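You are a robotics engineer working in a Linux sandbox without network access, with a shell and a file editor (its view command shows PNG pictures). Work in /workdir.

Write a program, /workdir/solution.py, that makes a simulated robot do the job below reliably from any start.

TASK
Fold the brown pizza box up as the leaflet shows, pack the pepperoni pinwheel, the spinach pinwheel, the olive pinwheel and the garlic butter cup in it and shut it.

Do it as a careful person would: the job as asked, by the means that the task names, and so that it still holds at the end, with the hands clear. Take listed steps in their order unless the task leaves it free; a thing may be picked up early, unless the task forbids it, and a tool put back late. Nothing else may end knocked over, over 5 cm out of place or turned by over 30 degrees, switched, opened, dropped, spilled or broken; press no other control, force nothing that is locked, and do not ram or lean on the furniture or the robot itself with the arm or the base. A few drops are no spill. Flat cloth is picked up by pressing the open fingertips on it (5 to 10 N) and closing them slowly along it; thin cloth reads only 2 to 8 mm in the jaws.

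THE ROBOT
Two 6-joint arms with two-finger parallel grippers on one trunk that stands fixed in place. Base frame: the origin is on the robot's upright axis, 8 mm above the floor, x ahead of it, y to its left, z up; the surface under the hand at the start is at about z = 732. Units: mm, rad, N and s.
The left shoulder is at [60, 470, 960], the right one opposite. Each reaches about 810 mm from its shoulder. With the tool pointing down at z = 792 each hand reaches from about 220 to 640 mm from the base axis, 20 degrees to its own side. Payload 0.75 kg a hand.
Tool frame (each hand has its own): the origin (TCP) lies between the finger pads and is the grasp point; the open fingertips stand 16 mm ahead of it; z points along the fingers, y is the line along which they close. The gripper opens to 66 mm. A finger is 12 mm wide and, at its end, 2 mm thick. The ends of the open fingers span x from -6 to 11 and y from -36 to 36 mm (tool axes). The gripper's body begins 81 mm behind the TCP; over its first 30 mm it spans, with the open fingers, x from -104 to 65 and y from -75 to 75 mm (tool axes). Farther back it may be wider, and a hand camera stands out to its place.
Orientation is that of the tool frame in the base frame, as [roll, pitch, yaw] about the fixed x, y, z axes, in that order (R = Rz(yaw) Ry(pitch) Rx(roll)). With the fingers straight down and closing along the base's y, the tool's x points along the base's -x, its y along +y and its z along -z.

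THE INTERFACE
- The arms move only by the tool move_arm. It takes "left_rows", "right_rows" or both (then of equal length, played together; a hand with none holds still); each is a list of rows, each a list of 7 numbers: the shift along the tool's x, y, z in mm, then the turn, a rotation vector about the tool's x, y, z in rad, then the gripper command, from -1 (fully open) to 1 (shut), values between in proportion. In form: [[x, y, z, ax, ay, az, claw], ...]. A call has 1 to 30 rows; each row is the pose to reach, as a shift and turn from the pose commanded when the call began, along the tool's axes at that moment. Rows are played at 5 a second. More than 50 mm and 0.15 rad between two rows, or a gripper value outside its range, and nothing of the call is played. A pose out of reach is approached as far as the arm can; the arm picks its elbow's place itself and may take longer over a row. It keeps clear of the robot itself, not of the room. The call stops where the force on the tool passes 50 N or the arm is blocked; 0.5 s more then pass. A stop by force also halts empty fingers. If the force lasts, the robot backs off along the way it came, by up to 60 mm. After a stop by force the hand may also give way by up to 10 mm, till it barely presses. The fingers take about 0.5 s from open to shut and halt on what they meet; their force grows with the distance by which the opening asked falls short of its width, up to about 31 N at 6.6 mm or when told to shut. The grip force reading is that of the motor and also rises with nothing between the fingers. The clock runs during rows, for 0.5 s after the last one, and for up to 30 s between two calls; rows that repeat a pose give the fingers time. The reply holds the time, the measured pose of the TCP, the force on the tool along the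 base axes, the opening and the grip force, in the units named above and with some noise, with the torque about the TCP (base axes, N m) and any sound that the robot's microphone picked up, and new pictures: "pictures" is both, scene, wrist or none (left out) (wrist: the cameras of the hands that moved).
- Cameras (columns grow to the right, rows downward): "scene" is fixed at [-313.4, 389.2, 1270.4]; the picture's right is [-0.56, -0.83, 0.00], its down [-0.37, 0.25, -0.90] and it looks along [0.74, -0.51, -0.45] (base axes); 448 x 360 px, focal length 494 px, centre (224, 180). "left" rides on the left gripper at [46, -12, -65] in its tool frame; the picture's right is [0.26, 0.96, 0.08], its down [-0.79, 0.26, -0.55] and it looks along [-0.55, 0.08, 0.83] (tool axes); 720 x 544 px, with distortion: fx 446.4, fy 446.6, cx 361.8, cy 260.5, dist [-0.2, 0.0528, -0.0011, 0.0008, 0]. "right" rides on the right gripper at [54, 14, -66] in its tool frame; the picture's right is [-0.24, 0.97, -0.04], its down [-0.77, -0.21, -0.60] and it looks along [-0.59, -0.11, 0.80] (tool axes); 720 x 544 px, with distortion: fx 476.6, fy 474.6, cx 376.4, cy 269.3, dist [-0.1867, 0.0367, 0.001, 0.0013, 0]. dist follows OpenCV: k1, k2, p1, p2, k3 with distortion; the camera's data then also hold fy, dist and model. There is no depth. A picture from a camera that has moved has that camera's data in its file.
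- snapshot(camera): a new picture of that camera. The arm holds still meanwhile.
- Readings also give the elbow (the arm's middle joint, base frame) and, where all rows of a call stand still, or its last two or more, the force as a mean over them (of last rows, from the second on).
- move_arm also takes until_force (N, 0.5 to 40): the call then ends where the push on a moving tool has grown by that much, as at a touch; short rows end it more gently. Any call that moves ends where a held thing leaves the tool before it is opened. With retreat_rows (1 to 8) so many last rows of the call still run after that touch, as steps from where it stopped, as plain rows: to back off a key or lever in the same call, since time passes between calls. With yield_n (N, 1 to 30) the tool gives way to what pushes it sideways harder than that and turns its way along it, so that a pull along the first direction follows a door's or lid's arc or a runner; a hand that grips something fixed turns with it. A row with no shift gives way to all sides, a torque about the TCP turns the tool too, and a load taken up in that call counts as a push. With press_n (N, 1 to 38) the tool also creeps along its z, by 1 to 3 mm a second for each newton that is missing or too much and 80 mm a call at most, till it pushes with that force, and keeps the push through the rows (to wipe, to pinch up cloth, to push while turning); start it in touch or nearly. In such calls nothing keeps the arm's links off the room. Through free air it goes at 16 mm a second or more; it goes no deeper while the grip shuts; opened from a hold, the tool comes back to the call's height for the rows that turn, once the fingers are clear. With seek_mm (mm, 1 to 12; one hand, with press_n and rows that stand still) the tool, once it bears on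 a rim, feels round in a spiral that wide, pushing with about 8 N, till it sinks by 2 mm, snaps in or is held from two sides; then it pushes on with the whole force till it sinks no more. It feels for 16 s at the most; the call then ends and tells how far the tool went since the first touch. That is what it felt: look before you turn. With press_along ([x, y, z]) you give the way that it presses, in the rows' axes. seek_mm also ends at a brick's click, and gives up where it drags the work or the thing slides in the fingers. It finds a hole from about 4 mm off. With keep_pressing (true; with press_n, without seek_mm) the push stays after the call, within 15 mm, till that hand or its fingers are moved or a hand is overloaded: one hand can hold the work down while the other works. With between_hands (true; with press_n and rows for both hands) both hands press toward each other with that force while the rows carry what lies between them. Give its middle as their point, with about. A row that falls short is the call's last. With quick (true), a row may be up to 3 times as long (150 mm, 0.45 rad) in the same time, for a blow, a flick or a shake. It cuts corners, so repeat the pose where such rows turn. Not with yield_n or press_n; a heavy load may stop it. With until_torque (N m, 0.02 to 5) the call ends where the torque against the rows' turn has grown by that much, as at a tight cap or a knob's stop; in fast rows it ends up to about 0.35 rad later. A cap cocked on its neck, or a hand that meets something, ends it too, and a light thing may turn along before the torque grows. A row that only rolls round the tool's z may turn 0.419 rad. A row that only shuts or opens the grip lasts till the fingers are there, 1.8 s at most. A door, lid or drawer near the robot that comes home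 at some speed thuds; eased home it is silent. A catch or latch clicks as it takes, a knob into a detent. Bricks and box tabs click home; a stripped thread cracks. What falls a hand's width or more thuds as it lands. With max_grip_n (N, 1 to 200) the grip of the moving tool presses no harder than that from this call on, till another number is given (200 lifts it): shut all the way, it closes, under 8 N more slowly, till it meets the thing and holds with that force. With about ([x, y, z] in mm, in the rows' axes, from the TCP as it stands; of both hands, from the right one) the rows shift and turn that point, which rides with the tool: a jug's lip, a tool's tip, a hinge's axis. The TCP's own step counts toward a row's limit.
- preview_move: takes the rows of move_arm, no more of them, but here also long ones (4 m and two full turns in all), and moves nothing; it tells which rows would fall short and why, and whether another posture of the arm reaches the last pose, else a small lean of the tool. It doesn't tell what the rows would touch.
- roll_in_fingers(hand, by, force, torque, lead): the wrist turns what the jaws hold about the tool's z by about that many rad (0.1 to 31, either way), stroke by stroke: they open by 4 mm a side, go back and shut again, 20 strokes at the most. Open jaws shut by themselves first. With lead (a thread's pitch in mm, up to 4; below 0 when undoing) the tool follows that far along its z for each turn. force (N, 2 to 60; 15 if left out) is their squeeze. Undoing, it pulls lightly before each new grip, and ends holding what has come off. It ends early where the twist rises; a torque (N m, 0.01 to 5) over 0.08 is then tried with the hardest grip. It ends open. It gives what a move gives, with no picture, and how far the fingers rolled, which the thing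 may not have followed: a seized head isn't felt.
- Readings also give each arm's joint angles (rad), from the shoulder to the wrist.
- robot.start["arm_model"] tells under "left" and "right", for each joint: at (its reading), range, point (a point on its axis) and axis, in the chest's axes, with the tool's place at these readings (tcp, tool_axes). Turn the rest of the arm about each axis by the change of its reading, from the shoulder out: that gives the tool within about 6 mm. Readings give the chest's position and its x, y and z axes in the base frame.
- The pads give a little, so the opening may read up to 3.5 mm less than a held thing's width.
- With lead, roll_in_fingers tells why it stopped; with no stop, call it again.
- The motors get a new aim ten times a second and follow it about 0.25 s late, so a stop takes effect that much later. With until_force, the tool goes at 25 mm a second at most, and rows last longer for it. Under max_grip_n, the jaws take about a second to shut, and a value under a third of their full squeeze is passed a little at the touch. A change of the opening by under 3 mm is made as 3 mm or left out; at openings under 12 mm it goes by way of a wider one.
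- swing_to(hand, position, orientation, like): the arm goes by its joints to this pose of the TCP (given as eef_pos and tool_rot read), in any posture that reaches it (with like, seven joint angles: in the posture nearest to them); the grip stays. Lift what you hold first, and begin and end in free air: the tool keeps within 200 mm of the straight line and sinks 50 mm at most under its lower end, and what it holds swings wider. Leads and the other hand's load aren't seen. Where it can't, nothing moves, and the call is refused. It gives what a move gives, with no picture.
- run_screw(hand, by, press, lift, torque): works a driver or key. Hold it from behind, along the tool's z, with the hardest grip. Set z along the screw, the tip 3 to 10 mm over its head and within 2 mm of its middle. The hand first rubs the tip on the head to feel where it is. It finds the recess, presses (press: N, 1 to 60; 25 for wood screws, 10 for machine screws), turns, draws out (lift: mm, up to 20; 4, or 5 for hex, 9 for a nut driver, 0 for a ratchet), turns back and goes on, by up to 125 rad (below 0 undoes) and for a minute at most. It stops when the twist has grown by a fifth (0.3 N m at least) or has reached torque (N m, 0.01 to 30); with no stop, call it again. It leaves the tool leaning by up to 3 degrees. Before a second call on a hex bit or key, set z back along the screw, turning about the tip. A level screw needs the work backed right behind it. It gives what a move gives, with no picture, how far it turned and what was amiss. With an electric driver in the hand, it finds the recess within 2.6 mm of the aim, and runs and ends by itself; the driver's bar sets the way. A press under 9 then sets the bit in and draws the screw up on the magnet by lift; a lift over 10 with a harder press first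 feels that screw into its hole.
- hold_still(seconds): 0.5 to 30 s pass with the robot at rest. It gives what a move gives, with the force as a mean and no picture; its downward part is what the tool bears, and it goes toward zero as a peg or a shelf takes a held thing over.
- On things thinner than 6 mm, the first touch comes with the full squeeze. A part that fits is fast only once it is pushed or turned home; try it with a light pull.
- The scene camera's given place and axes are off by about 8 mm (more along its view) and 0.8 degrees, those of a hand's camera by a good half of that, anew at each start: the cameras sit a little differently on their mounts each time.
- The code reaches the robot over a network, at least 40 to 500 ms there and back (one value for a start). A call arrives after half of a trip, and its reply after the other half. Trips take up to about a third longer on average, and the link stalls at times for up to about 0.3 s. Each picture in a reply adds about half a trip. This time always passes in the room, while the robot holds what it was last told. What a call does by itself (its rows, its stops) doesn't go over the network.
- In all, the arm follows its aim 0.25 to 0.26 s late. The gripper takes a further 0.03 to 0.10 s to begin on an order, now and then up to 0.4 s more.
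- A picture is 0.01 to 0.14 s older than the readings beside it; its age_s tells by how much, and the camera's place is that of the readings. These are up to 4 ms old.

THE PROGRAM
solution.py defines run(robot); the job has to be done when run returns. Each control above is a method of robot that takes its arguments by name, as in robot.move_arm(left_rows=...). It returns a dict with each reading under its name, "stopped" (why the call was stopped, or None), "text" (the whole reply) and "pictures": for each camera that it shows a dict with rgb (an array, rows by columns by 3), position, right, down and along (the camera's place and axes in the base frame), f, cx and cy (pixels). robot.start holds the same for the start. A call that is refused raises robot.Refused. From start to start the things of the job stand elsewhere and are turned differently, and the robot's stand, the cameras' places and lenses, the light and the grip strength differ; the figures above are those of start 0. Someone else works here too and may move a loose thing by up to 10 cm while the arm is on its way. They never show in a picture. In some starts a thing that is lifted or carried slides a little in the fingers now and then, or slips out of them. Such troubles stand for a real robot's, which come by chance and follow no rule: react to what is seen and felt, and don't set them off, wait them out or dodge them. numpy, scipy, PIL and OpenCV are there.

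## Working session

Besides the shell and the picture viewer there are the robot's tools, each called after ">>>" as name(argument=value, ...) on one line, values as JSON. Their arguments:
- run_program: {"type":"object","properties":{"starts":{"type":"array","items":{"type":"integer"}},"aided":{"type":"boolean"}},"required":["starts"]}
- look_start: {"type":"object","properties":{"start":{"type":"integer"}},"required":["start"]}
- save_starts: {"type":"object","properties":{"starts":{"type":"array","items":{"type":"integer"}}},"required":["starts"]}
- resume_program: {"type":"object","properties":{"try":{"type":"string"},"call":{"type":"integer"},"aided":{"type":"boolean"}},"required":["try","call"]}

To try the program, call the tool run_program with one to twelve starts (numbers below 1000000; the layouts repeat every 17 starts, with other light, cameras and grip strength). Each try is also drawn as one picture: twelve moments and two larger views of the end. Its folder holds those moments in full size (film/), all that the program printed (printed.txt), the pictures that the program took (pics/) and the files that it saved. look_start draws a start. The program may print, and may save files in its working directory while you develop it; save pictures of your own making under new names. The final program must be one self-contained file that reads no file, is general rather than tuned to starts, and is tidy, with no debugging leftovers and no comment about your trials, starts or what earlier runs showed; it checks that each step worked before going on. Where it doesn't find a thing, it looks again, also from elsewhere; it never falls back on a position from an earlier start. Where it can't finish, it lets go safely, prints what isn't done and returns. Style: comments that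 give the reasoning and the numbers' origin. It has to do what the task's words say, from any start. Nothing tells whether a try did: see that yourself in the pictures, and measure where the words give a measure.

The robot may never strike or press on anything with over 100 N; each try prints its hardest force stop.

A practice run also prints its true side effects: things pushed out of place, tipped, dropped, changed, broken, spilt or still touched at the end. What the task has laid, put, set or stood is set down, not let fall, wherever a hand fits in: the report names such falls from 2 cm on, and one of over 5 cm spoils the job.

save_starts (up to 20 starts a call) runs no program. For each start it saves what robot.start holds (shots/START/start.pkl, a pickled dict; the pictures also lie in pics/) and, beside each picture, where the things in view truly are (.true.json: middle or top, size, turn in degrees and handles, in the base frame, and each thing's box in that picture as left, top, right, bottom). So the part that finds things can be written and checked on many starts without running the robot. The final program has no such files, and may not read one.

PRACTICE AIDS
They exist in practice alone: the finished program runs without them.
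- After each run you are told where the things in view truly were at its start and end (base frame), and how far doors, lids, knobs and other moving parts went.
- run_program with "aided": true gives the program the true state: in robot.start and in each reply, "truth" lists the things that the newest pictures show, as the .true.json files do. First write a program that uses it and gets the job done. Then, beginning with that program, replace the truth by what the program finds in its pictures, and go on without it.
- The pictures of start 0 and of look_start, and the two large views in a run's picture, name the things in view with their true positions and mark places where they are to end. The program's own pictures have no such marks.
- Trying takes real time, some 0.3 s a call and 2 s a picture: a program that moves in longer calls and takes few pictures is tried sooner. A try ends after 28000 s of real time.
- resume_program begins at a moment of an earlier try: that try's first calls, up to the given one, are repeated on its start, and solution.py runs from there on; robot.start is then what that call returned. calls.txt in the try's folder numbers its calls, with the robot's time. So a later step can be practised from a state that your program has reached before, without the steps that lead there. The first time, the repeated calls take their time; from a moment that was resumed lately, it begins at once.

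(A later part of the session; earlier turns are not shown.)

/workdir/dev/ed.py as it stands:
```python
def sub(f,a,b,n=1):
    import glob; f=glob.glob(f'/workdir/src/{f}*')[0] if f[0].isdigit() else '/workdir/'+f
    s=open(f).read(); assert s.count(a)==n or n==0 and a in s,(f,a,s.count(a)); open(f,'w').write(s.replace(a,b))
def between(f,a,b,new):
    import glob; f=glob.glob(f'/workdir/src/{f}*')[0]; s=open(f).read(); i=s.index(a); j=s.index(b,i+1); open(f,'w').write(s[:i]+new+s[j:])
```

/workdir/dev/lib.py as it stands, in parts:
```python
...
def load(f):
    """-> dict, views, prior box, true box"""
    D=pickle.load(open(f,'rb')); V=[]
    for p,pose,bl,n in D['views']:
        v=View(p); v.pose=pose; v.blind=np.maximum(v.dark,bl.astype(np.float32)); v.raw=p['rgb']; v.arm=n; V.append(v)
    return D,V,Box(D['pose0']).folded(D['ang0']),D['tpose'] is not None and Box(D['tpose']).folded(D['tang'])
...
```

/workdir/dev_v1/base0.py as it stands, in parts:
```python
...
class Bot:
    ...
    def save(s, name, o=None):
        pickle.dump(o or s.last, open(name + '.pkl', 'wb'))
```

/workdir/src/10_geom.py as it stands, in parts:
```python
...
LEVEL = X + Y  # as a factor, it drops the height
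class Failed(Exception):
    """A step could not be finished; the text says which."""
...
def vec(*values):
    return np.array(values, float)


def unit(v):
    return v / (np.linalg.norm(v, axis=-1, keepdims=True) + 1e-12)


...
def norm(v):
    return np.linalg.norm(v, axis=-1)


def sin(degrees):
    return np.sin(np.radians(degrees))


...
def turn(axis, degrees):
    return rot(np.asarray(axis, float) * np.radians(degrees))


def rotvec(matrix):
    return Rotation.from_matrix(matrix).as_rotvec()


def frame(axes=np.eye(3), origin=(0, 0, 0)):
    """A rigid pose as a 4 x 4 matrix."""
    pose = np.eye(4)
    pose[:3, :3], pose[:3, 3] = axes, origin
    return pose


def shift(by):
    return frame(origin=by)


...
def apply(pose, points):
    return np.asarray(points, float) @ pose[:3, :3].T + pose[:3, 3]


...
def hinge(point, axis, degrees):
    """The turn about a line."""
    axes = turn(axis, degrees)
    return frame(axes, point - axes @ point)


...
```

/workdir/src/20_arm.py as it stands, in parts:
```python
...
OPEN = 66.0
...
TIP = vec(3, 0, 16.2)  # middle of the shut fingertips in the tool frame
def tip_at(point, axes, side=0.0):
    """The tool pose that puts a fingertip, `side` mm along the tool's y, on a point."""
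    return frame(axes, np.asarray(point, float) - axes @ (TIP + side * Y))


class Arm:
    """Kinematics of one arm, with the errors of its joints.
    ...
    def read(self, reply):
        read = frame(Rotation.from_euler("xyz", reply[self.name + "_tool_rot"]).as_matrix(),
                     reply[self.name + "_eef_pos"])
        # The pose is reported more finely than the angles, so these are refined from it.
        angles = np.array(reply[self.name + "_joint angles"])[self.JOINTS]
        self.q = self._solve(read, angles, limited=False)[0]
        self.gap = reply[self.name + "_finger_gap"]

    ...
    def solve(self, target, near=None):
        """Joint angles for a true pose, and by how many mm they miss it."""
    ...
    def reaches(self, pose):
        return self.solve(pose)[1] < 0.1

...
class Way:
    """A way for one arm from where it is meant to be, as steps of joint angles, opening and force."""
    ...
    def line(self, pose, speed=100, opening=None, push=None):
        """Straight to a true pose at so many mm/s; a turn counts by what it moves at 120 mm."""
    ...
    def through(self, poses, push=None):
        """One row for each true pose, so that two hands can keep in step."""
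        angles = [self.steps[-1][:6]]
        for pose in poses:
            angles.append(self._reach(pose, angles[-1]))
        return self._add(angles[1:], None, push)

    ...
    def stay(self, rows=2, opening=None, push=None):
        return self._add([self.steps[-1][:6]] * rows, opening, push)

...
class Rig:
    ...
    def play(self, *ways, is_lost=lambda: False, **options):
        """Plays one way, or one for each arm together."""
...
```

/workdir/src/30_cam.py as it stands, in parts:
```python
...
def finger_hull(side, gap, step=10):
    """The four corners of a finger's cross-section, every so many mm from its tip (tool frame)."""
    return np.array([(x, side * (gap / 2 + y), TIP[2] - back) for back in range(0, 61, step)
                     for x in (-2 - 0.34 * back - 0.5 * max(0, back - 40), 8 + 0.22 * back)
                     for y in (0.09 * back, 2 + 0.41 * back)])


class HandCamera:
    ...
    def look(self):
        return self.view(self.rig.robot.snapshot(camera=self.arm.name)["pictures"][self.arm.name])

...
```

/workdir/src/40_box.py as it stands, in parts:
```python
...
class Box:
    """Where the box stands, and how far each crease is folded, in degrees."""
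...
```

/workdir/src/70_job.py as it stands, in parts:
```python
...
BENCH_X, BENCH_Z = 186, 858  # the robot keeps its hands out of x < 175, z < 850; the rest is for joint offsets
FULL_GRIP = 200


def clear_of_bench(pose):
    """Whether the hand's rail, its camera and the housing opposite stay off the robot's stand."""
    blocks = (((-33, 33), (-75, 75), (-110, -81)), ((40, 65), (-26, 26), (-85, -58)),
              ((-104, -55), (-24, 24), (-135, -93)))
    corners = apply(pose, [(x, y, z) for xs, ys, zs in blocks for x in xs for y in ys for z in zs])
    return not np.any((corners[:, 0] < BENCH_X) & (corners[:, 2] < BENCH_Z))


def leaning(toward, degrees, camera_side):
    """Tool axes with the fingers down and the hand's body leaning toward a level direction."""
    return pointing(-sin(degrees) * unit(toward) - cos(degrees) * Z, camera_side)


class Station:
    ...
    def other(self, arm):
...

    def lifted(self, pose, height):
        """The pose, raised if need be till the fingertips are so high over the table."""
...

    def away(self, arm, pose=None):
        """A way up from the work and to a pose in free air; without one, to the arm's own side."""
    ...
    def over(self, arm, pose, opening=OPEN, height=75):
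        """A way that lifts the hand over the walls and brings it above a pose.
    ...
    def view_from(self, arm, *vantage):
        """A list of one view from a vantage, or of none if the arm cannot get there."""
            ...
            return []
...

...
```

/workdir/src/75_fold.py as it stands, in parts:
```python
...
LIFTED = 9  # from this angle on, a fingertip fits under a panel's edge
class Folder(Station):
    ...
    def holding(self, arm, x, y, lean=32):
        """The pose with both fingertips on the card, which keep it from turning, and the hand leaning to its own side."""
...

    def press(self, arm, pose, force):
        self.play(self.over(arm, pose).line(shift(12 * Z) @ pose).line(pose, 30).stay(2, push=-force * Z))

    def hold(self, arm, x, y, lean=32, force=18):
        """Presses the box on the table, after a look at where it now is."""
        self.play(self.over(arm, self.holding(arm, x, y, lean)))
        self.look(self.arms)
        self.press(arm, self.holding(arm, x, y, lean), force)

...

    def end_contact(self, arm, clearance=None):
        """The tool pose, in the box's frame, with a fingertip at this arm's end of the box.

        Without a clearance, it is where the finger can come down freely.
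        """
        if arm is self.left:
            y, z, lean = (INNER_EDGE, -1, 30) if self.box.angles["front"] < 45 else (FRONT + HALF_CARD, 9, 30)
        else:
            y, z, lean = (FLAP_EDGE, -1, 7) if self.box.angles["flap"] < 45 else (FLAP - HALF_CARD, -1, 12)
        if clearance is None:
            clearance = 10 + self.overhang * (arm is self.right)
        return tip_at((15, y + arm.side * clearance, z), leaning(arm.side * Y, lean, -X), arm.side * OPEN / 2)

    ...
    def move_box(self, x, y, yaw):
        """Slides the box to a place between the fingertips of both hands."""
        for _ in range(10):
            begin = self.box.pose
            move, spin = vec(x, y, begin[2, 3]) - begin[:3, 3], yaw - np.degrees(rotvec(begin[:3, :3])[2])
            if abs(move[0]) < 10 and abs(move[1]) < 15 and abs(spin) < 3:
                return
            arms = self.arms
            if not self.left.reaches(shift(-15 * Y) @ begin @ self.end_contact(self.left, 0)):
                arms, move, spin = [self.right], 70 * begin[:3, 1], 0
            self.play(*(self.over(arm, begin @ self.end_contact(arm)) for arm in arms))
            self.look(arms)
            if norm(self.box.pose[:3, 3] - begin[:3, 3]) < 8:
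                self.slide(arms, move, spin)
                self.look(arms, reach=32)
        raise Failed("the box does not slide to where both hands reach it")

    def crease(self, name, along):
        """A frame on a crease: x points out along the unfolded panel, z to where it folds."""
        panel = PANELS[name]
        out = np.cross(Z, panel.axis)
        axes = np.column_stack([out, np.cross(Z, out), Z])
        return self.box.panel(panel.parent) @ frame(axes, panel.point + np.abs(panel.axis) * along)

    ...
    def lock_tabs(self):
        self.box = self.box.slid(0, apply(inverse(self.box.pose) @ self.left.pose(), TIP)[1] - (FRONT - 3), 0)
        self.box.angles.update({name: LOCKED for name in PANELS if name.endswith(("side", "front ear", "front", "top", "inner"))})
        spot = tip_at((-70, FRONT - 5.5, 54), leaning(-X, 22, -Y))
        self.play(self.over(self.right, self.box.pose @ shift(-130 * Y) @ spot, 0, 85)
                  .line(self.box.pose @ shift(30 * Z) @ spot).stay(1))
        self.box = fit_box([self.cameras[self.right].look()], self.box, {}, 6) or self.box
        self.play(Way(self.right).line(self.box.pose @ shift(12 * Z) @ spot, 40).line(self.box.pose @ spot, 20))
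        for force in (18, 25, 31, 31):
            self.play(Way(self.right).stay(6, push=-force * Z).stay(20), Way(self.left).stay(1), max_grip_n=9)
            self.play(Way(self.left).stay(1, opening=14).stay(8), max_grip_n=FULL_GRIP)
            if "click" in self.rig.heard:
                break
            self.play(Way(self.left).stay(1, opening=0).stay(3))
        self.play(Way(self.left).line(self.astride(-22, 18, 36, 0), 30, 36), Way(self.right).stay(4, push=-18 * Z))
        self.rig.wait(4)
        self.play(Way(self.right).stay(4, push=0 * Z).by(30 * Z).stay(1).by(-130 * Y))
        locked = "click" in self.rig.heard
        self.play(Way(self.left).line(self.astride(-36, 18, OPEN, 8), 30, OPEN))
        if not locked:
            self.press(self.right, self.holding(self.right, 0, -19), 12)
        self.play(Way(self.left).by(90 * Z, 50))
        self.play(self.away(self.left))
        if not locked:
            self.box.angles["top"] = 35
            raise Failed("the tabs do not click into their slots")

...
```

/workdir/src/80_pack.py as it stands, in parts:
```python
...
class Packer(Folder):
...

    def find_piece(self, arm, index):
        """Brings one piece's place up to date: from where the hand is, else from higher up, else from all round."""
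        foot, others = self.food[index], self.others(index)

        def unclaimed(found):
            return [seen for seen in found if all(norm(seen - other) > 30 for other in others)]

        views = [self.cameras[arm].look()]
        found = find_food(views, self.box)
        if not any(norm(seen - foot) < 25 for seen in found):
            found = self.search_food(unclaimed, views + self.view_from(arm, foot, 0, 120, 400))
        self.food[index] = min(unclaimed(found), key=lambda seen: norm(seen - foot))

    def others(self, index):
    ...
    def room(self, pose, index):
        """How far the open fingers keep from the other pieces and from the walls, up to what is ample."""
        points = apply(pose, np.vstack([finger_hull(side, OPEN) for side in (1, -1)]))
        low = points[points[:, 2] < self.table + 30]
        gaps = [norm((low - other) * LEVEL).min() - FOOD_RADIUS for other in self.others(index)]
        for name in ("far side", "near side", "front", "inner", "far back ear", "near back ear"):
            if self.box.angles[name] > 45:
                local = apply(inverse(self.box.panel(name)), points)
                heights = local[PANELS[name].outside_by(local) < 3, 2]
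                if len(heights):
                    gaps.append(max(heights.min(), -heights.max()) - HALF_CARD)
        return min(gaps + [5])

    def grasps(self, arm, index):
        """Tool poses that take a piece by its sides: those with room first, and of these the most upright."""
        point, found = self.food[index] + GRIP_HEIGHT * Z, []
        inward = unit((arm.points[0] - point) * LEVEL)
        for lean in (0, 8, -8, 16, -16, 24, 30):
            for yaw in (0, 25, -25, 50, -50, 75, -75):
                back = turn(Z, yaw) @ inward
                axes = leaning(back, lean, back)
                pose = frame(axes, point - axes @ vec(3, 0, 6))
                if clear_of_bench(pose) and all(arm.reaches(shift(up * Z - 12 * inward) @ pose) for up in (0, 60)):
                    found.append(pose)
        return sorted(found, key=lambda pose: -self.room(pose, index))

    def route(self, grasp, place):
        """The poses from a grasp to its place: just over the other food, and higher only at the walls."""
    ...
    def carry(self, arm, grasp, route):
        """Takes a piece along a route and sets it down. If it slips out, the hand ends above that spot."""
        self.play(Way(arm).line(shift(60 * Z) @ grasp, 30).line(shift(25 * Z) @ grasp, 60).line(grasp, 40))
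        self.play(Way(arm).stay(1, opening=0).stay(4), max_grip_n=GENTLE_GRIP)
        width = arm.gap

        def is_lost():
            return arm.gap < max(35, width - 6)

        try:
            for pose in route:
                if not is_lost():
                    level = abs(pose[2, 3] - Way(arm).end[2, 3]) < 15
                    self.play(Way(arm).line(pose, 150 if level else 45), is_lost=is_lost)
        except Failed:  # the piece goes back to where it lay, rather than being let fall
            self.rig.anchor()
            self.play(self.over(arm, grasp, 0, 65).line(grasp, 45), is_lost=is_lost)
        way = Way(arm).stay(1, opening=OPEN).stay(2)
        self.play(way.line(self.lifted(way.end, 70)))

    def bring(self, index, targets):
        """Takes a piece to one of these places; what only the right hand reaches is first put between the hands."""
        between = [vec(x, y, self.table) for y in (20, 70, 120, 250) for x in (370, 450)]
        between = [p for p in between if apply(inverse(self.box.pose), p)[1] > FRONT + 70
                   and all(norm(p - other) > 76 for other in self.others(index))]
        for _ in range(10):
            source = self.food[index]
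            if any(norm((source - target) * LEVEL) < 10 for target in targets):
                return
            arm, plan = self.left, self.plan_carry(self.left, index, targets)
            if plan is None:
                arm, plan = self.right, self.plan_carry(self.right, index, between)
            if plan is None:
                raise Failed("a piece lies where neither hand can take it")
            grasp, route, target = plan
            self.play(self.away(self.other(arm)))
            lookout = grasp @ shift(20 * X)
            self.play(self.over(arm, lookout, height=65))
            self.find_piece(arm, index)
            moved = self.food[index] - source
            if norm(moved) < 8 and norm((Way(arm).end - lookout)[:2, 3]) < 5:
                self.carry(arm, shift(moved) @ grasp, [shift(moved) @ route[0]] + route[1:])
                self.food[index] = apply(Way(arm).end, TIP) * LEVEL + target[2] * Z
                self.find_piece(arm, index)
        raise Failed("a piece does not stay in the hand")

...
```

```bash
cd /workdir && python3 - <<'E'
exec(open('/workdir/dev/ed.py').read())
between('75','    def end_contact(','    def crease(self','''    def foothold(self, arm):
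        """The pose in which a hand presses on its half of the box to slide it, not too near the robot."""
        y, lean = (-260, 20) if arm is self.right else (150 * (self.box.angles["front"] < LIFTED), 32)
        return self.holding(arm, np.clip(340 - apply(self.box.pose, (0, y, 0))[0], 0, 48), y, lean)

    def slide(self, arms, move, spin):
        path = [shift(move * part) @ hinge(self.box.pose[:3, 3], Z, spin * part)
                for part in np.linspace(0, 1, int((norm(move) + 5 * abs(spin)) / 8) + 2)]
        poses = {arm: self.foothold(arm) for arm in arms}
        self.play(*(self.pressing(arm, pose, 8) for arm, pose in poses.items()))
        self.play(*(Way(arm).stay(1, push=3 * unit((path[-1] @ pose - pose)[:3, 3]) - 8 * Z)
                    .through([step @ pose for step in path]).stay(2) for arm, pose in poses.items()))
        self.box.pose = path[-1] @ self.box.pose

    def move_box(self, x, y, yaw):
        """Slides the box to a place under the fingertips of both hands."""
        def remainder():
            pose = self.box.pose
            return vec(x, y, pose[2, 3]) - pose[:3, 3], yaw - np.degrees(rotvec(pose[:3, :3])[2])

        def is_there():
            move, spin = remainder()
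            return abs(move[0]) < 10 and abs(move[1]) < 15 and abs(spin) < 3

        for _ in range(12):
            if is_there():
                return
            arms = self.arms if self.left.reaches(shift(-15 * Y) @ self.foothold(self.left)) else [self.right]
            self.play(*(self.over(arm, self.foothold(arm), height=100) for arm in arms))
            self.look(arms)
            move, spin = remainder()
            part = min(1, 140 / (norm(move) + 1))
            self.slide(arms, *((move * part, spin * part) if len(arms) == 2 else (70 * Y, 0)))
            self.play(*(self.over(arm, shift(100 * Z) @ Way(arm).end) for arm in arms))
            self.look(arms, reach=32)
        raise Failed("the box does not slide to where both hands reach it")

''')
sub('75','''    def press(self, arm, pose, force):
        self.play(self.over(arm, pose).line(shift(12 * Z) @ pose).line(pose, 30).stay(2, push=-force * Z))
''','''    def pressing(self, arm, pose, force):
        return self.over(arm, pose).line(shift(12 * Z) @ pose).line(pose, 30).stay(2, push=-force * Z)
''')
sub('75','self.press(arm, self.holding(arm, x, y, lean), force)','self.play(self.pressing(arm, self.holding(arm, x, y, lean), force))')
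sub('75','self.press(self.right, self.holding(self.right, 0, -19), 12)','self.play(self.pressing(self.right, self.holding(self.right, 0, -19), 12))')
E
cat > /tmp/r.py <<'E'
import pickle,glob
exec(''.join(open(f).read() for f in sorted(glob.glob('/workdir/src/*.py'))))
st=pickle.load(open('/workdir/shots/13/start.pkl','rb')); a=Arm('left',st)
d=unit(vec(562,-373,0))
for lean in (0,16,30,35,40):
  o=[]
  for up in (0,35,60):
    for r in range(560,760,2):
        p=a.points[0]*LEVEL+d*r+(740+14+up)*Z; ax=leaning(-d,lean,-d); pose=frame(ax,p-ax@vec(3,0,6))
        if not a.reaches(pose): break
    o.append(r-2)
  print(lean,o,a.solve(shift(-2*d)@pose)[0].round(2))
print(a.limits.round(2))
E
python3 /tmp/r.py
```

```text
0 [586, 592, 594] [ 0.59  1.14  0.47  0.    1.53 -0.  ]
16 [640, 648, 650] [ 0.59  1.13  0.51  0.    1.22 -0.  ]
30 [680, 690, 694] [ 0.59  1.13  0.58  0.    0.91 -0.  ]
35 [692, 704, 708] [ 0.59  1.13  0.61  0.    0.79 -0.  ]
40 [702, 716, 720] [ 0.59  1.13  0.65  0.    0.67 -0.  ]
[[-2.97  2.97]
 [-1.74  1.14]
 [ 0.3   3.03]
 [-2.97  2.97]
 [-1.75  2.12]
 [-2.97  2.97]]
```

```bash
cd /workdir && python3 - <<'E'
exec(open('/workdir/dev/ed.py').read())
sub('70','''FULL_GRIP = 200

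''','''FULL_GRIP = 200
# The corners of the hand's rail, of its camera and of the housing opposite (tool frame).
HAND = np.array([corner for block in (((-33, 33), (-75, 75), (-110, -81)), ((40, 65), (-26, 26), (-85, -58)),
                                      ((-104, -55), (-24, 24), (-135, -93))) for corner in itertools.product(*block)])

''')
between('70','''    """Whether the hand's rail''','    return not np.any((corners','''    corners = apply(pose, HAND)
''')
sub('80','points = apply(pose, np.vstack([finger_hull(side, OPEN) for side in (1, -1)]))','points = apply(pose, np.vstack([finger_hull(1, OPEN), finger_hull(-1, OPEN), HAND]))')
sub('80','How far the open fingers keep','How far the open hand keeps')
sub('80','(0, 8, -8, 16, -16, 24, 30)','(0, 8, -8, 16, -16, 24, 30, 37)')
sub('80','shift(up * Z - 12 * inward)','shift(up * Z - 6 * inward)')
sub('80','''views + self.view_from(arm, foot, 0, 120, 400))
''','''views + self.view_from(arm, foot, 0, 120, 400))
            self.play(self.away(self.other(arm)))
''')
sub('80','''    def find_piece(self, arm, index):
        """Brings one piece's place up to date: from where the hand is, else from higher up, else from all round."""
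''','''    def find_piece(self, arm, index, grasp):
        """Brings a piece's place up to date: from just behind its grasp, else from higher up, else from all round."""
''')
sub('80','''        views = [self.cameras[arm].look()]
        found = find_food''','''        self.play(self.over(arm, grasp @ shift((20, 0, -60)), height=65))
        views = [self.cameras[arm].look()]
        found = find_food''')
sub('80','Way(arm).line(shift(60 * Z) @ grasp, 30).line(shift(25 * Z)','self.over(arm, grasp, height=64).line(shift(25 * Z)')
sub('80','''        """Takes a piece along a route and sets it down. If it slips out, the hand ends above that spot."""''','''        """Takes a piece along a route and sets it down. Gives the pose where the hand parted from it."""''')
sub('80','''        way = Way(arm).stay(1, opening=OPEN).stay(2)
        self.play(way.line(self.lifted(way.end, 70)))
''','''        parted = Way(arm).end
        self.play(Way(arm).stay(1, opening=OPEN).stay(2).line(self.lifted(parted, 70)))
        return parted
''')
between('80','            lookout = grasp @','        raise Failed("a piece does not stay','''            self.find_piece(arm, index, grasp)
            moved = self.food[index] - source
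            if norm(moved) < 8:
                parted = self.carry(arm, shift(moved) @ grasp, [shift(moved) @ route[0]] + route[1:])
                self.food[index] = apply(parted, TIP) * LEVEL + target[2] * Z
                self.find_piece(arm, index, parted)
''')
# mock: layouts
s=open('/workdir/mock').read()
s=s.replace("else 0\nfor st","""else 0
    L=[int(a[2:]) for a in sys.argv if a[:2]=='-l']
    if L:
        import json,glob; T={t['name']:t for f in glob.glob(f'/workdir/shots/{L[0]}/pics/*.true.json') for t in json.load(open(f))['things']}
        b=T['brown pizza box']; j.box=Box(frame(turn(Z,b['yaw']-180),b['centre'])); j.outward=max(0,b['centre'][0]-412)
        FOOD=[t['centre'][:2] for k,t in T.items() if 'pinw' in k or 'cup' in k]; FOOD+=[(300,150),(470,200)][:4-len(FOOD)]; print('LAYOUT',L,b['centre'],b['yaw'])
for st""").replace("    print(st)\n","    print(st,end=' ')\n").replace("print('  ',*[f","print('\\n  ',*[f").replace("*sorted(touch))","*sorted(touch),end=' ')")
open('/workdir/mock','w').write(s)
E
./mk begin-nside; time (for i in $(seq 0 16); do echo $i; done | xargs -P2 -I{} sh -c './mock -l{} > /tmp/m{}.txt 2>&1'); for i in $(seq 0 16); do cat /tmp/m$i.txt; done
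```

```text
LAYOUT [0] [339.0, -142.0, 733.0] 172.0
clear centre 
   view_from:938 survey_blank:948 {'wrist': 0.18} 
   survey_blank:945 survey_blank:18 {'wrist': 0.16} fside 
   bend:1136 raise_panel:1158 {'hands': 26.67} l:fFE l:fS 
   bend:1140 raise_panel:1158 {'hands': 26.67} 
   bend:1144 raise_panel:1158 {'hands': 26.67} nside 
   walk_under:1100 prise_up:1080 {'roll': 2.88} 
   walk_under:1103 prise_up:1080 {'roll': 2.88} l:nS 
   walk_under:1104 prise_up:1080 {'roll': 2.86} l:nS 
   bend:1136 raise_panel:1158 {'hands': 21.53} l:nFE l:nS 
   bend:1140 raise_panel:1158 {'hands': 21.53} 
   bend:1144 raise_panel:1158 {'hands': 21.53} seconds 302.8
LAYOUT [1] [345.0, -270.0, 751.0] 179.0
clear 
   carry:1497 bring:1535 {'leaf': -95.9} 
   carry:1498 bring:1535 {'leaf': -95.9} 
   carry:1508 bring:1535 {'leaf': -92.31} 
   carry:1508 bring:1535 {'leaf': -73.9} centre 
   view_from:938 survey_blank:948 {'wrist': 0.23} 
   survey_blank:945 survey_blank:18 {'wrist': 0.21} fside 
   bend:1136 raise_panel:1158 {'hands': 26.66} l:fFE l:fS 
   bend:1140 raise_panel:1158 {'hands': 26.66} 
   bend:1144 raise_panel:1158 {'hands': 26.66} nside 
   walk_under:1100 prise_up:1080 {'roll': 2.87} 
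   walk_under:1103 prise_up:1080 {'roll': 2.87} l:nS 
   bend:1136 raise_panel:1158 {'hands': 21.52} l:nFE l:nS 
   bend:1140 raise_panel:1158 {'hands': 21.52} 
   bend:1144 raise_panel:1158 {'hands': 21.52} seconds 348.8
LAYOUT [2] [401.0, -199.0, 733.0] -171.0
clear 
   carry:1497 bring:1535 {'leaf': 4.07} 
   carry:1498 bring:1535 {'leaf': 2.37} 
   carry:1508 bring:1535 {'leaf': 2.37} centre 
   view_from:938 survey_blank:948 {'wrist': 0.18} 
   survey_blank:945 survey_blank:18 {'wrist': 0.16} fside 
   bend:1136 raise_panel:1158 {'hands': 26.67} l:fFE l:fS 
   bend:1140 raise_panel:1158 {'hands': 26.67} 
   bend:1144 raise_panel:1158 {'hands': 26.67} nside 
   walk_under:1100 prise_up:1080 {'roll': 2.88} 
   walk_under:1103 prise_up:1080 {'roll': 2.88} l:nS 
   walk_under:1104 prise_up:1080 {'roll': 2.86} l:nS 
   bend:1136 raise_panel:1158 {'hands': 21.53} l:nFE l:nS 
   bend:1140 raise_panel:1158 {'hands': 21.53} 
   bend:1144 raise_panel:1158 {'hands': 21.53} seconds 316.4
LAYOUT [3] [360.0, -194.0, 741.0] 173.0
clear 
   carry:1497 bring:1535 {'leaf': -43.98} 
   carry:1498 bring:1535 {'leaf': -43.98} 
   carry:1508 bring:1535 {'leaf': -38.78} 
   carry:1508 bring:1535 {'leaf': -28.47} centre 
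   view_from:938 survey_blank:948 {'wrist': 0.2} 
   survey_blank:945 survey_blank:18 {'wrist': 0.18} fside 
   bend:1136 raise_panel:1158 {'hands': 26.66} l:fFE l:fS 
   bend:1140 raise_panel:1158 {'hands': 26.66} 
   bend:1144 raise_panel:1158 {'hands': 26.66} nside 
   walk_under:1100 prise_up:1080 {'roll': 2.88} 
   walk_under:1103 prise_up:1080 {'roll': 2.88} l:nS 
   walk_under:1104 prise_up:1080 {'roll': 2.86} l:nS 
   bend:1136 raise_panel:1158 {'hands': 21.52} l:nFE l:nS 
   bend:1140 raise_panel:1158 {'hands': 21.52} 
   bend:1144 raise_panel:1158 {'hands': 21.52} seconds 346.4
LAYOUT [4] [421.0, -136.0, 745.0] -170.0
clear 
   carry:1508 bring:1535 {'wrist': 0.22} 
   carry:1513 bring:1535 {'wrist': 0.22} centre 
   view_from:938 survey_blank:948 {'wrist': 0.21} 
   survey_blank:945 survey_blank:18 {'wrist': 0.19} fside 
   bend:1136 raise_panel:1158 {'hands': 26.66} l:fFE l:fS 
   bend:1140 raise_panel:1158 {'hands': 26.66} 
   bend:1144 raise_panel:1158 {'hands': 26.66} nside 
   bend:1136 raise_panel:1158 {'hands': 21.52} l:nFE l:nS 
   bend:1140 raise_panel:1158 {'hands': 21.52} 
   bend:1144 raise_panel:1158 {'hands': 21.52} seconds 303.4
LAYOUT [5] [326.0, -90.0, 751.0] -173.0
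clear 
   carry:1497 bring:1535 {'leaf': -35.72} 
   carry:1498 bring:1535 {'leaf': -35.72} 
   carry:1508 bring:1535 {'leaf': -31.53} 
   carry:1508 bring:1535 {'leaf': -13.12} centre 
   view_from:938 survey_blank:948 {'wrist': 0.23} 
   survey_blank:945 survey_blank:18 {'wrist': 0.21} fside 
   bend:1136 raise_panel:1158 {'hands': 26.66} l:fFE l:fS 
   bend:1140 raise_panel:1158 {'hands': 26.66} 
   bend:1144 raise_panel:1158 {'hands': 26.66} nside 
   walk_under:1100 prise_up:1080 {'roll': 2.87} 
   walk_under:1103 prise_up:1080 {'roll': 2.87} l:nS 
   bend:1136 raise_panel:1158 {'hands': 21.52} l:nFE l:nS 
   bend:1140 raise_panel:1158 {'hands': 21.52} 
   bend:1144 raise_panel:1158 {'hands': 21.52} seconds 330.8
LAYOUT [6] [312.0, -145.0, 750.0] 176.0
clear centre 
   view_from:938 survey_blank:948 {'wrist': 0.23} 
   survey_blank:945 survey_blank:18 {'wrist': 0.21} fside 
   bend:1136 raise_panel:1158 {'hands': 26.66} l:fFE l:fS 
   bend:1140 raise_panel:1158 {'hands': 26.66} 
   bend:1144 raise_panel:1158 {'hands': 26.66} nside 
   walk_under:1100 prise_up:1080 {'roll': 2.87} 
   walk_under:1103 prise_up:1080 {'roll': 2.87} l:nS 
   bend:1136 raise_panel:1158 {'hands': 21.52} l:nFE l:nS 
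   bend:1140 raise_panel:1158 {'hands': 21.52} 
   bend:1144 raise_panel:1158 {'hands': 21.52} seconds 306.8
LAYOUT [7] [450.0, -235.0, 743.0] 176.0
clear centre 
   view_from:938 survey_blank:948 {'wrist': 0.2} 
   survey_blank:945 survey_blank:18 {'wrist': 0.19} fside 
   bend:1136 raise_panel:1158 {'hands': 26.66} l:fFE l:fS 
   bend:1140 raise_panel:1158 {'hands': 26.66} 
   bend:1144 raise_panel:1158 {'hands': 26.66} nside 
   bend:1136 raise_panel:1158 {'hands': 21.52} l:nFE l:nS 
   bend:1140 raise_panel:1158 {'hands': 21.52} 
   bend:1144 raise_panel:1158 {'hands': 21.52} seconds 320.6
LAYOUT [8] [376.0, -156.0, 745.0] 169.0
clear centre 
   view_from:938 survey_blank:948 {'wrist': 0.21} 
   survey_blank:945 survey_blank:18 {'wrist': 0.19} fside 
   bend:1136 raise_panel:1158 {'hands': 26.66} l:fFE l:fS 
   bend:1140 raise_panel:1158 {'hands': 26.66} 
   bend:1144 raise_panel:1158 {'hands': 26.66} nside 
   walk_under:1100 prise_up:1080 {'roll': 2.87} 
   walk_under:1103 prise_up:1080 {'roll': 2.87} l:nS 
   walk_under:1104 prise_up:1080 {'roll': 2.85} l:nS 
   bend:1136 raise_panel:1158 {'hands': 21.52} l:nFE l:nS 
   bend:1140 raise_panel:1158 {'hands': 21.52} 
   bend:1144 raise_panel:1158 {'hands': 21.52} seconds 306.8
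LAYOUT [9] [334.0, -162.0, 737.0] 173.0
clear centre 
   view_from:938 survey_blank:948 {'wrist': 0.19} 
   survey_blank:945 survey_blank:18 {'wrist': 0.17} fside 
   bend:1136 raise_panel:1158 {'hands': 26.67} l:fFE l:fS 
   bend:1140 raise_panel:1158 {'hands': 26.67} 
   bend:1144 raise_panel:1158 {'hands': 26.67} nside 
   walk_under:1100 prise_up:1080 {'roll': 2.88} 
   walk_under:1103 prise_up:1080 {'roll': 2.88} l:nS 
   walk_under:1104 prise_up:1080 {'roll': 2.86} l:nS 
   bend:1136 raise_panel:1158 {'hands': 21.53} l:nFE l:nS 
   bend:1140 raise_panel:1158 {'hands': 21.53} 
   bend:1144 raise_panel:1158 {'hands': 21.53} seconds 304.2
LAYOUT [10] [384.0, -146.0, 743.0] -177.0
clear centre 
   view_from:938 survey_blank:948 {'wrist': 0.21} 
   survey_blank:945 survey_blank:18 {'wrist': 0.19} fside 
   bend:1136 raise_panel:1158 {'hands': 26.66} l:fFE l:fS 
   bend:1140 raise_panel:1158 {'hands': 26.66} 
   bend:1144 raise_panel:1158 {'hands': 26.66} nside 
   walk_under:1100 prise_up:1080 {'roll': 2.87} 
   walk_under:1103 prise_up:1080 {'roll': 2.87} l:nS 
   walk_under:1104 prise_up:1080 {'roll': 2.85} l:nS 
   bend:1136 raise_panel:1158 {'hands': 21.52} l:nFE l:nS 
   bend:1140 raise_panel:1158 {'hands': 21.52} 
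   bend:1144 raise_panel:1158 {'hands': 21.52} seconds 303.8
LAYOUT [11] [291.0, -163.0, 732.0] -179.0
clear centre 
   view_from:938 survey_blank:948 {'wrist': 0.17} 
   survey_blank:945 survey_blank:18 {'wrist': 0.15} fside 
   bend:1136 raise_panel:1158 {'hands': 26.67} l:fFE l:fS 
   bend:1140 raise_panel:1158 {'hands': 26.67} 
   bend:1144 raise_panel:1158 {'hands': 26.67} nside 
   walk_under:1100 prise_up:1080 {'roll': 2.88} 
   walk_under:1103 prise_up:1080 {'roll': 2.88} l:nS 
   walk_under:1104 prise_up:1080 {'roll': 2.86} l:nS 
   bend:1136 raise_panel:1158 {'hands': 21.53} l:nFE l:nS 
   bend:1140 raise_panel:1158 {'hands': 21.53} 
   bend:1144 raise_panel:1158 {'hands': 21.53} seconds 304.2
LAYOUT [12] [317.0, -238.0, 732.0] -179.0
clear 
   carry:1508 bring:1535 {'wrist': 0.21} 
   carry:1513 bring:1535 {'wrist': 0.21} 
   carry:1497 bring:1535 {'leaf': -14.23} 
   carry:1498 bring:1535 {'leaf': -14.23} 
   carry:1508 bring:1535 {'leaf': -9.36} 
   carry:1508 bring:1535 {'wrist': 0.24} centre 
   view_from:938 survey_blank:948 {'wrist': 0.18} 
   survey_blank:945 survey_blank:18 {'wrist': 0.16} fside 
   bend:1136 raise_panel:1158 {'hands': 26.67} l:fFE l:fS 
   bend:1140 raise_panel:1158 {'hands': 26.67} 
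   bend:1144 raise_panel:1158 {'hands': 26.67} nside 
   walk_under:1100 prise_up:1080 {'roll': 2.88} 
   walk_under:1103 prise_up:1080 {'roll': 2.88} l:nS 
   walk_under:1104 prise_up:1080 {'roll': 2.86} l:nS 
   bend:1136 raise_panel:1158 {'hands': 21.53} l:nFE l:nS 
   bend:1140 raise_panel:1158 {'hands': 21.53} 
   bend:1144 raise_panel:1158 {'hands': 21.53} seconds 322.2
LAYOUT [13] [363.0, -160.0, 741.0] 168.0
clear   FAILED a piece lies where neither hand can take it [('clear_table', 1544)]
seconds 57.4
LAYOUT [14] [431.0, -347.0, 746.0] -179.0
clear 
   carry:1497 bring:1535 {'leaf': -19.89} 
   carry:1498 bring:1535 {'leaf': -19.89} 
   carry:1508 bring:1535 {'leaf': -15.61} 
   carry:1508 bring:1535 {'leaf': 2.8} 
   carry:1508 bring:1535 {'wrist': 0.22} 
   carry:1513 bring:1535 {'wrist': 0.22} 
   carry:1497 bring:1535 {'leaf': -28.71} 
   carry:1498 bring:1535 {'leaf': -28.71} 
   carry:1508 bring:1535 {'leaf': -25.26} 
   carry:1508 bring:1535 {'leaf': -6.85} centre 
   view_from:938 survey_blank:948 {'wrist': 0.22} 
   survey_blank:945 survey_blank:18 {'wrist': 0.2} fside 
   bend:1136 raise_panel:1158 {'hands': 26.66} l:fFE l:fS 
   bend:1140 raise_panel:1158 {'hands': 26.66} 
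   bend:1144 raise_panel:1158 {'hands': 26.66} nside 
   bend:1136 raise_panel:1158 {'hands': 21.52} l:nFE l:nS 
   bend:1140 raise_panel:1158 {'hands': 21.52} 
   bend:1144 raise_panel:1158 {'hands': 21.52} seconds 402.6
LAYOUT [15] [348.0, -289.0, 734.0] 164.0
clear centre 
   view_from:938 survey_blank:948 {'wrist': 0.18} 
   survey_blank:945 survey_blank:18 {'wrist': 0.16} fside 
   bend:1136 raise_panel:1158 {'hands': 26.67} l:fFE l:fS 
   bend:1140 raise_panel:1158 {'hands': 26.67} 
   bend:1144 raise_panel:1158 {'hands': 26.67} nside 
   walk_under:1100 prise_up:1080 {'roll': 2.88} 
   walk_under:1103 prise_up:1080 {'roll': 2.88} l:nS 
   walk_under:1104 prise_up:1080 {'roll': 2.86} l:nS 
   bend:1136 raise_panel:1158 {'hands': 21.53} l:nFE l:nS 
   bend:1140 raise_panel:1158 {'hands': 21.53} 
   bend:1144 raise_panel:1158 {'hands': 21.53} seconds 335.8
LAYOUT [16] [320.0, -168.0, 750.0] -178.0
clear centre 
   view_from:938 survey_blank:948 {'wrist': 0.23} 
   survey_blank:945 survey_blank:18 {'wrist': 0.21} fside 
   bend:1136 raise_panel:1158 {'hands': 26.66} l:fFE l:fS 
   bend:1140 raise_panel:1158 {'hands': 26.66} 
   bend:1144 raise_panel:1158 {'hands': 26.66} nside 
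   walk_under:1100 prise_up:1080 {'roll': 2.87} 
   walk_under:1103 prise_up:1080 {'roll': 2.87} l:nS 
   bend:1136 raise_panel:1158 {'hands': 21.52} l:nFE l:nS 
   bend:1140 raise_panel:1158 {'hands': 21.52} 
   bend:1144 raise_panel:1158 {'hands': 21.52} seconds 306.4
real	3m46.279s
user	7m8.413s
sys	0m1.178s
```

```bash
cd /workdir && cat > /tmp/r.py <<'E'
import pickle,glob
exec(''.join(open(f).read() for f in sorted(glob.glob('/workdir/src/*.py'))))
st=pickle.load(open('/workdir/shots/13/start.pkl','rb')); a=Arm('left',st)
d=unit(vec(562,-373,0))
for lim in (1.14,1.17,1.19):
 a.limits[1,1]=lim
 for lean in (30,37,40):
  o=[]
  for z in (750,740,730):
    for r in range(660,760,2):
        p=a.points[0]*LEVEL+d*r+(z+14)*Z; ax=leaning(-d,lean,-d); pose=frame(ax,p-ax@vec(3,0,6))
        if not a.reaches(pose): break
    o.append(r-2)
  print(lim,lean,o,a.solve(shift(-2*d)@pose)[0].round(2),(apply(pose,HAND)[:,2].min()-z).round())
E
python3 /tmp/r.py; grep FOOD runs/053*132/printed.txt | head -3 | cut -c1-250;  ./show 2 500 053_132:31:3 2>&1 | tail -1; ls runs/053*132/*food* | head -20 | xargs -n1 basename | tr '\n' ' '; cat show
```

```text
1.14 30 [684, 680, 676] [ 0.59  1.13  0.82  0.    0.67 -0.  ] 38.0
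1.14 37 [700, 696, 692] [ 0.59  1.13  0.86  0.    0.5  -0.  ] 28.0
1.14 40 [706, 702, 698] [ 0.59  1.14  0.88  0.    0.43 -0.  ] 23.0
1.17 30 [688, 686, 682] [ 0.59  1.16  0.75  0.    0.71 -0.  ] 38.0
1.17 37 [706, 702, 698] [ 0.59  1.16  0.8   0.    0.54 -0.  ] 28.0
1.17 40 [712, 708, 704] [ 0.59  1.17  0.82  0.    0.46 -0.  ] 23.0
1.19 30 [690, 688, 686] [ 0.59  1.19  0.7   0.    0.73 -0.  ] 38.0
1.19 37 [708, 706, 702] [ 0.59  1.19  0.75  0.    0.56 -0.  ] 28.0
1.19 40 [714, 712, 708] [ 0.59  1.19  0.77  0.    0.49 -0.  ] 23.0
[31] FOOD 12v [407. 114.]spi[-2.2 -3.3] [630.  95.]pep[-1.9  0.8] [516. 139.]oli[-2.2 -3.3] [596.  12.]gar[1.3 4.2]
[35] FOOD 1v [514. 142.]oli[-3.9 -0. ] [627.  96.]pep[-4.7  1.3] [595.   6.]gar[ 0.3 -2. ]
[42] FOOD 1v [570. 396.]oli[-7.2 -0.3]
IndexError: list index out of range
w0031_food.pkl w0035_food.pkl w0042_food.pkl w0045_food.pkl w0052_food.pkl w0066_food.pkl w0069_food.pkl w0083_food.pkl w0086_food.pkl #!/usr/bin/env python3
"""./show cols width run:n[:view] ... -> v/sheet.png with the true outline (prior if no truth)"""
exec(open('/workdir/dev/lib.py').read()); I=[]
for a in sys.argv[3:]:
    r,n,*k=a.split(':'); D,V,b0,t=load(W(r.replace('_','*'),int(n),'*'))
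    for i,v in enumerate(V):
        if not k or str(i) in k[0]: s=Outline(v,t or b0).support(); I.append(draw(v,t or b0,f'{a} n{len(s)} {s.mean():.2f}'))
sheet(I,int(sys.argv[1]),int(sys.argv[2]))
```

```bash
cd /workdir && python3 - <<'E'
import pickle
from PIL import Image
D=pickle.load(open('runs/053_start132/w0035_food.pkl','rb'))
Image.fromarray(D['views'][0][0]['rgb']).save('v/cup.png')
print({k:(t['centre'],t['size']) for k,t in D['T'].items() if 'leaf' in k or 'cup' in k})
E
```

```text
{'garlic butter cup': ([587.0, 10.0, 750.0], [52.0, 52.0, 20.0]), 'pizza box leaflet': ([706.0, -319.0, 872.0], [420.0, 193.0, 265.0])}
```

View /workdir/v/cup.png

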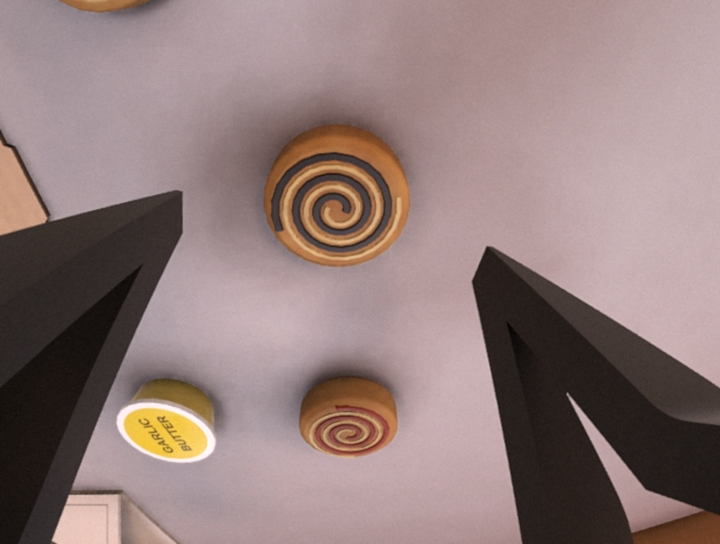

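```bash
cd /workdir && python3 - <<'E'
exec(open('/workdir/dev/ed.py').read())
sub('80','''    def bring(self, index, targets):''','''    def draw_nearer(self, index, force):
        """Draws a piece that lies just out of reach toward the nearer arm, under a light touch on its top."""
        source = self.food[index]
        arm = min(self.arms, key=lambda arm: norm(arm.points[0] - source))
        inward = unit((arm.points[0] - source) * LEVEL)

        def touch(nearer, lean):
            return tip_at(self.food[index] + nearer * inward + (21 + 5 * sin(lean)) * Z, leaning(inward, lean, inward))

        if arm.reaches(touch(0, 0)) or not arm.reaches(touch(8, 50)):
            raise Failed("a piece lies where neither hand can take it")
        self.find_piece(arm, index, touch(12, 38))
        if norm(self.food[index] - source) < 8:
            self.play(self.pressing(arm, touch(12, 50), force, 12).line(touch(57, 36), 20), max_grip_n=FULL_GRIP)
            self.food[index] = source + 35 * inward
            self.find_piece(arm, index, touch(0, 30))

    def bring(self, index, targets):''')
sub('80','''                raise Failed("a piece lies where neither hand can take it")
            grasp, route, target = plan
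            self.play(self.away(self.other(arm)))
''','''                self.draw_nearer(index, min(2 + tries, 5))
                continue
            grasp, route, target = plan
''')
sub('80','''        for _ in range(10):
            source''','''        for tries in range(10):
            source''')
sub('80','''        self.play(self.over(arm, grasp @ shift((20, 0, -60)), height=65))
''','''        self.play(self.away(self.other(arm)))
        self.play(self.over(arm, grasp @ shift((20, 0, -60)), height=65))
''')
sub('75','''    def pressing(self, arm, pose, force):
        return self.over(arm, pose).line''','''    def pressing(self, arm, pose, force, opening=OPEN):
        return self.over(arm, pose, opening).line''')
E
./lg 053_126 'STEP roll' 'TROUBLE' 170 | tail -n +8 | cut -c1-175 | tail -32;  ./lg 053_133 'lock_tabs' 'DONE roll' 170
```

```text
[333 752s] P roll_over:1261 l[31 99 76] d[1.3 2.7 -0.5] F[-5 10 2] g43/0.1 | front=92 top=19 inner=12 fFE=101 nFE=104
[334 754s] P roll_over:1261 l[32 90 68] d[1.6 -2.1 3.2] F[-3 6 6] g44/0.1 | top=37 nFE=103
[335 756s] P roll_over:1261 l[31 86 58] d[0.6 -5.5 2.8] F[2 -2 7] g44/1.9 | front=91 top=55 fFE=97 nFE=96
[336 760s] P roll_over:1261 l[30 87 44] d[0.5 -2.3 -3.1] F[-1 3 5] g44/1.3 | front=85 top=86 fS=88 fFE=91 nS=88 nFE=91
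[337 762s] P roll_over:1261 l[31 87 37] d[0.7 4.1 -2.2] F[-6 7 10] g41/0.0 | top=90 inner=25 fS=90 fFE=89 nS=90 nFE=89
[338 764s] P roll_over:1261 l[32 88 24] d[1.6 5.5 -3.7] F[-6 4 6] g42/0.9 | front=88 top=97 inner=41 fFE=90 nFE=90
[339 766s] P roll_over:1262 r[-2 -90 72] d[-0.5 1.7 2.5] F[6 5 -3] g66/0.1 | inner=42
 # 340 ['stopped in row 8 (left hand): the held thing left the tool; the commanded pose is now the measured one']
[343 772s] P roll_over:1264 l[32 88 3] d[1.8 2.8 -1.5] F[-4 8 6] g30/3.8 | 393 -9 743 yaw 1 front=89 inner=62
[344 774s] P roll_over:1265 l[30 93 6] d[0.1 -0.9 0.4] F[8 -8 -2] g9/24.6 | 391 -12 744 yaw 1 tilt 1 front=90 top=72 inner=109 fS=88 nS=88
[346 787s] P lock_tabs:1272 r[-70 90 85] d[0 -1.7 0.9] F[-4 -14 0] g0/20.0 | 391 -12 745 yaw 1 tilt 1 back=1
[347] L roll_over:1266 n33 0.99 e[0.2 -6.8 -0.1] top:90/72 inner:90/109
[348 789s] P lock_tabs:1275 r[-70 92 56] d[0.3 0.3 2.1] F[1 3 2] g0/20.0
[349 794s] P lock_tabs:1277 r[-74 84 31] d[-3.7 -7.4 -22.8] F[3 4 11] g0/19.7 l[33 100 6] d[-0.2 -0.2 -0.3] F[5 -8 -3] g9/10.8 | 390 -11 745 yaw 1 tilt 1 top=73 inner=108
[350 797s] P lock_tabs:1278 l[33 101 6] d[-0.3 0.3 -0.2] F[2 -3 -4] g14/0.0 | 390 -11 748 yaw 1 tilt 3 top=74 inner=105
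[351 798s] P lock_tabs:1281 l[33 101 6] d[-0.4 0.3 -0.2] F[5 -6 1] g9/24.8 | top=75 fS=89
[352 804s] P lock_tabs:1277 r[-73 82 27] d[-3.2 -9.5 -26.5] F[4 3 17] g0/19.6 l[32 100 6] d[-0.9 -0.1 -0.3] F[3 -5 -0] g9/10.7 | 389 -11 748 yaw 1 tilt 3
[353 807s] P lock_tabs:1278 l[34 101 6] d[0.5 0.5 0.3] F[5 -6 -2] g14/0.1 | 389 -12 748 yaw 1 tilt 3 top=76 inner=103
[354 808s] P lock_tabs:1281 l[34 101 6] d[0.4 0.4 0.4] F[7 -8 -2] g9/24.8 | 389 -11 748 yaw 1 tilt 3 top=77 inner=104
[355 814s] P lock_tabs:1277 r[-73 81 26] d[-3.3 -10.4 -27.9] F[5 3 23] g0/19.8 l[33 101 7] d[-0.3 0.5 0.6] F[-1 1 0] g10/10.6 | inner=103
[356 817s] P lock_tabs:1278 l[33 101 7] d[-0.3 0.2 0.8] F[4 -6 -2] g14/0.0 | 388 -11 748 yaw 1 tilt 3 inner=102
[357 818s] P lock_tabs:1281 l[33 101 7] d[-0.3 0.1 1] F[-2 1 -1] g9/25.0 | 388 -11 749 yaw 1 tilt 3 top=78 inner=103
[358 824s] P lock_tabs:1277 r[-74 81 25] d[-3.6 -10.6 -28.6] F[3 4 23] g0/19.9 l[33 101 7] d[-0.4 0.1 1] F[-0 -2 -0] g10/10.0
[359 827s] P lock_tabs:1278 l[33 101 7] d[-0.2 0.4 1.1] F[2 -2 -3] g14/0.1 | inner=101
[360 829s] P lock_tabs:1281 l[33 100 7] d[-0.1 -0.4 1.2] F[4 -5 1] g9/25.3 | 387 -11 749 yaw 1 tilt 3 inner=102
[361 831s] P lock_tabs:1282 l[30 93 17] d[0.1 -0.2 -1] F[7 -8 -3] g36/0.1 r[-75 80 22] d[-5.3 -11.9 -32] F[1 3 9] g0/19.7 | 384 -13 756 yaw -1 tilt 8 inner=101 back=2
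[363 839s] P lock_tabs:1284 r[-72 -38 85] d[-0.3 0.3 0.9] F[2 7 -2] g0/20.0 | 381 -11 744 yaw 0
[364 840s] P lock_tabs:1286 l[29 94 13] d[-0.9 0.2 -0] F[6 -8 -3] g66/0.1
[366 853s] P press:1011 r[0 -20 3] d[0.2 -0.8 -0.7] F[-4 -5 18] g66/0.0 | 382 -11 743 yaw 0 nS=89
[367 855s] P lock_tabs:1289 l[30 93 102] d[0.4 -0.5 -1.2] F[1 -1 -4] g66/0.0
[368 859s] P lock_tabs:1290 l[-36 344 167] d[0.3 -3.2 -0.6] F[6 -4 -1] g66/0.1
TROUBLE 368 the tabs do not click into their slots [('attempt', 1613), ('roll_over', 1266), ('lock_tabs', 1293)]
[340 896s] P lock_tabs:1272 r[-71 91 82] d[-0.6 -0.3 -2] F[1 5 1] g0/18.4 | 393 -2 748 yaw 0 tilt 1 front=90 top=68 inner=112 back=1 fS=88 fFE=90 fBE=82 nS=88 nFE=90 nBE=
[341 896s] L FAIL roll_over:1266<attempt:1613
[342 899s] P lock_tabs:1275 r[-71 91 58] d[-0.6 -0.2 3.6] F[1 3 4] g0/17.8
 # 343 ['heard: click, click']
[343 905s] P lock_tabs:1277 r[-71 91 53] d[-1.4 -0.2 -1] F[-4 -11 23] g0/18.2 l[30 94 8] d[0.4 0.3 1.9] F[2 -3 -6] g9/9.1 | 394 -2 749 yaw 0 tilt 2 top=80 inner=100 fS=89
[344 907s] P lock_tabs:1278 l[30 94 8] d[-0.1 -0.2 1.9] F[1 -2 -3] g14/0.1 | 393 -2 746 yaw 0 top=88 inner=92
[345 909s] P lock_tabs:1282 l[30 94 18] d[-0.2 0.9 0.3] F[7 -7 -3] g36/0.0 r[-71 91 51] d[-1.3 -0.4 -2.5] F[-3 -9 22] g0/17.9 | inner=91
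[347 918s] P lock_tabs:1284 r[-69 -38 84] d[1.3 0.6 0.3] F[2 7 -2] g0/18.4 | 392 -3 746 yaw 0 front=89 top=89 inner=90
[348 919s] P lock_tabs:1286 l[31 94 14] d[0.8 0.7 0.3] F[6 -6 -3] g66/0.1
[349 922s] P lock_tabs:1289 l[31 94 104] d[0.7 0.3 0.4] F[1 0 -3] g66/0.1
[350 926s] P lock_tabs:1290 l[-44 328 165] d[0.8 -0.8 0] F[5 -3 0] g66/0.1
[352 928s] DONE roll
```

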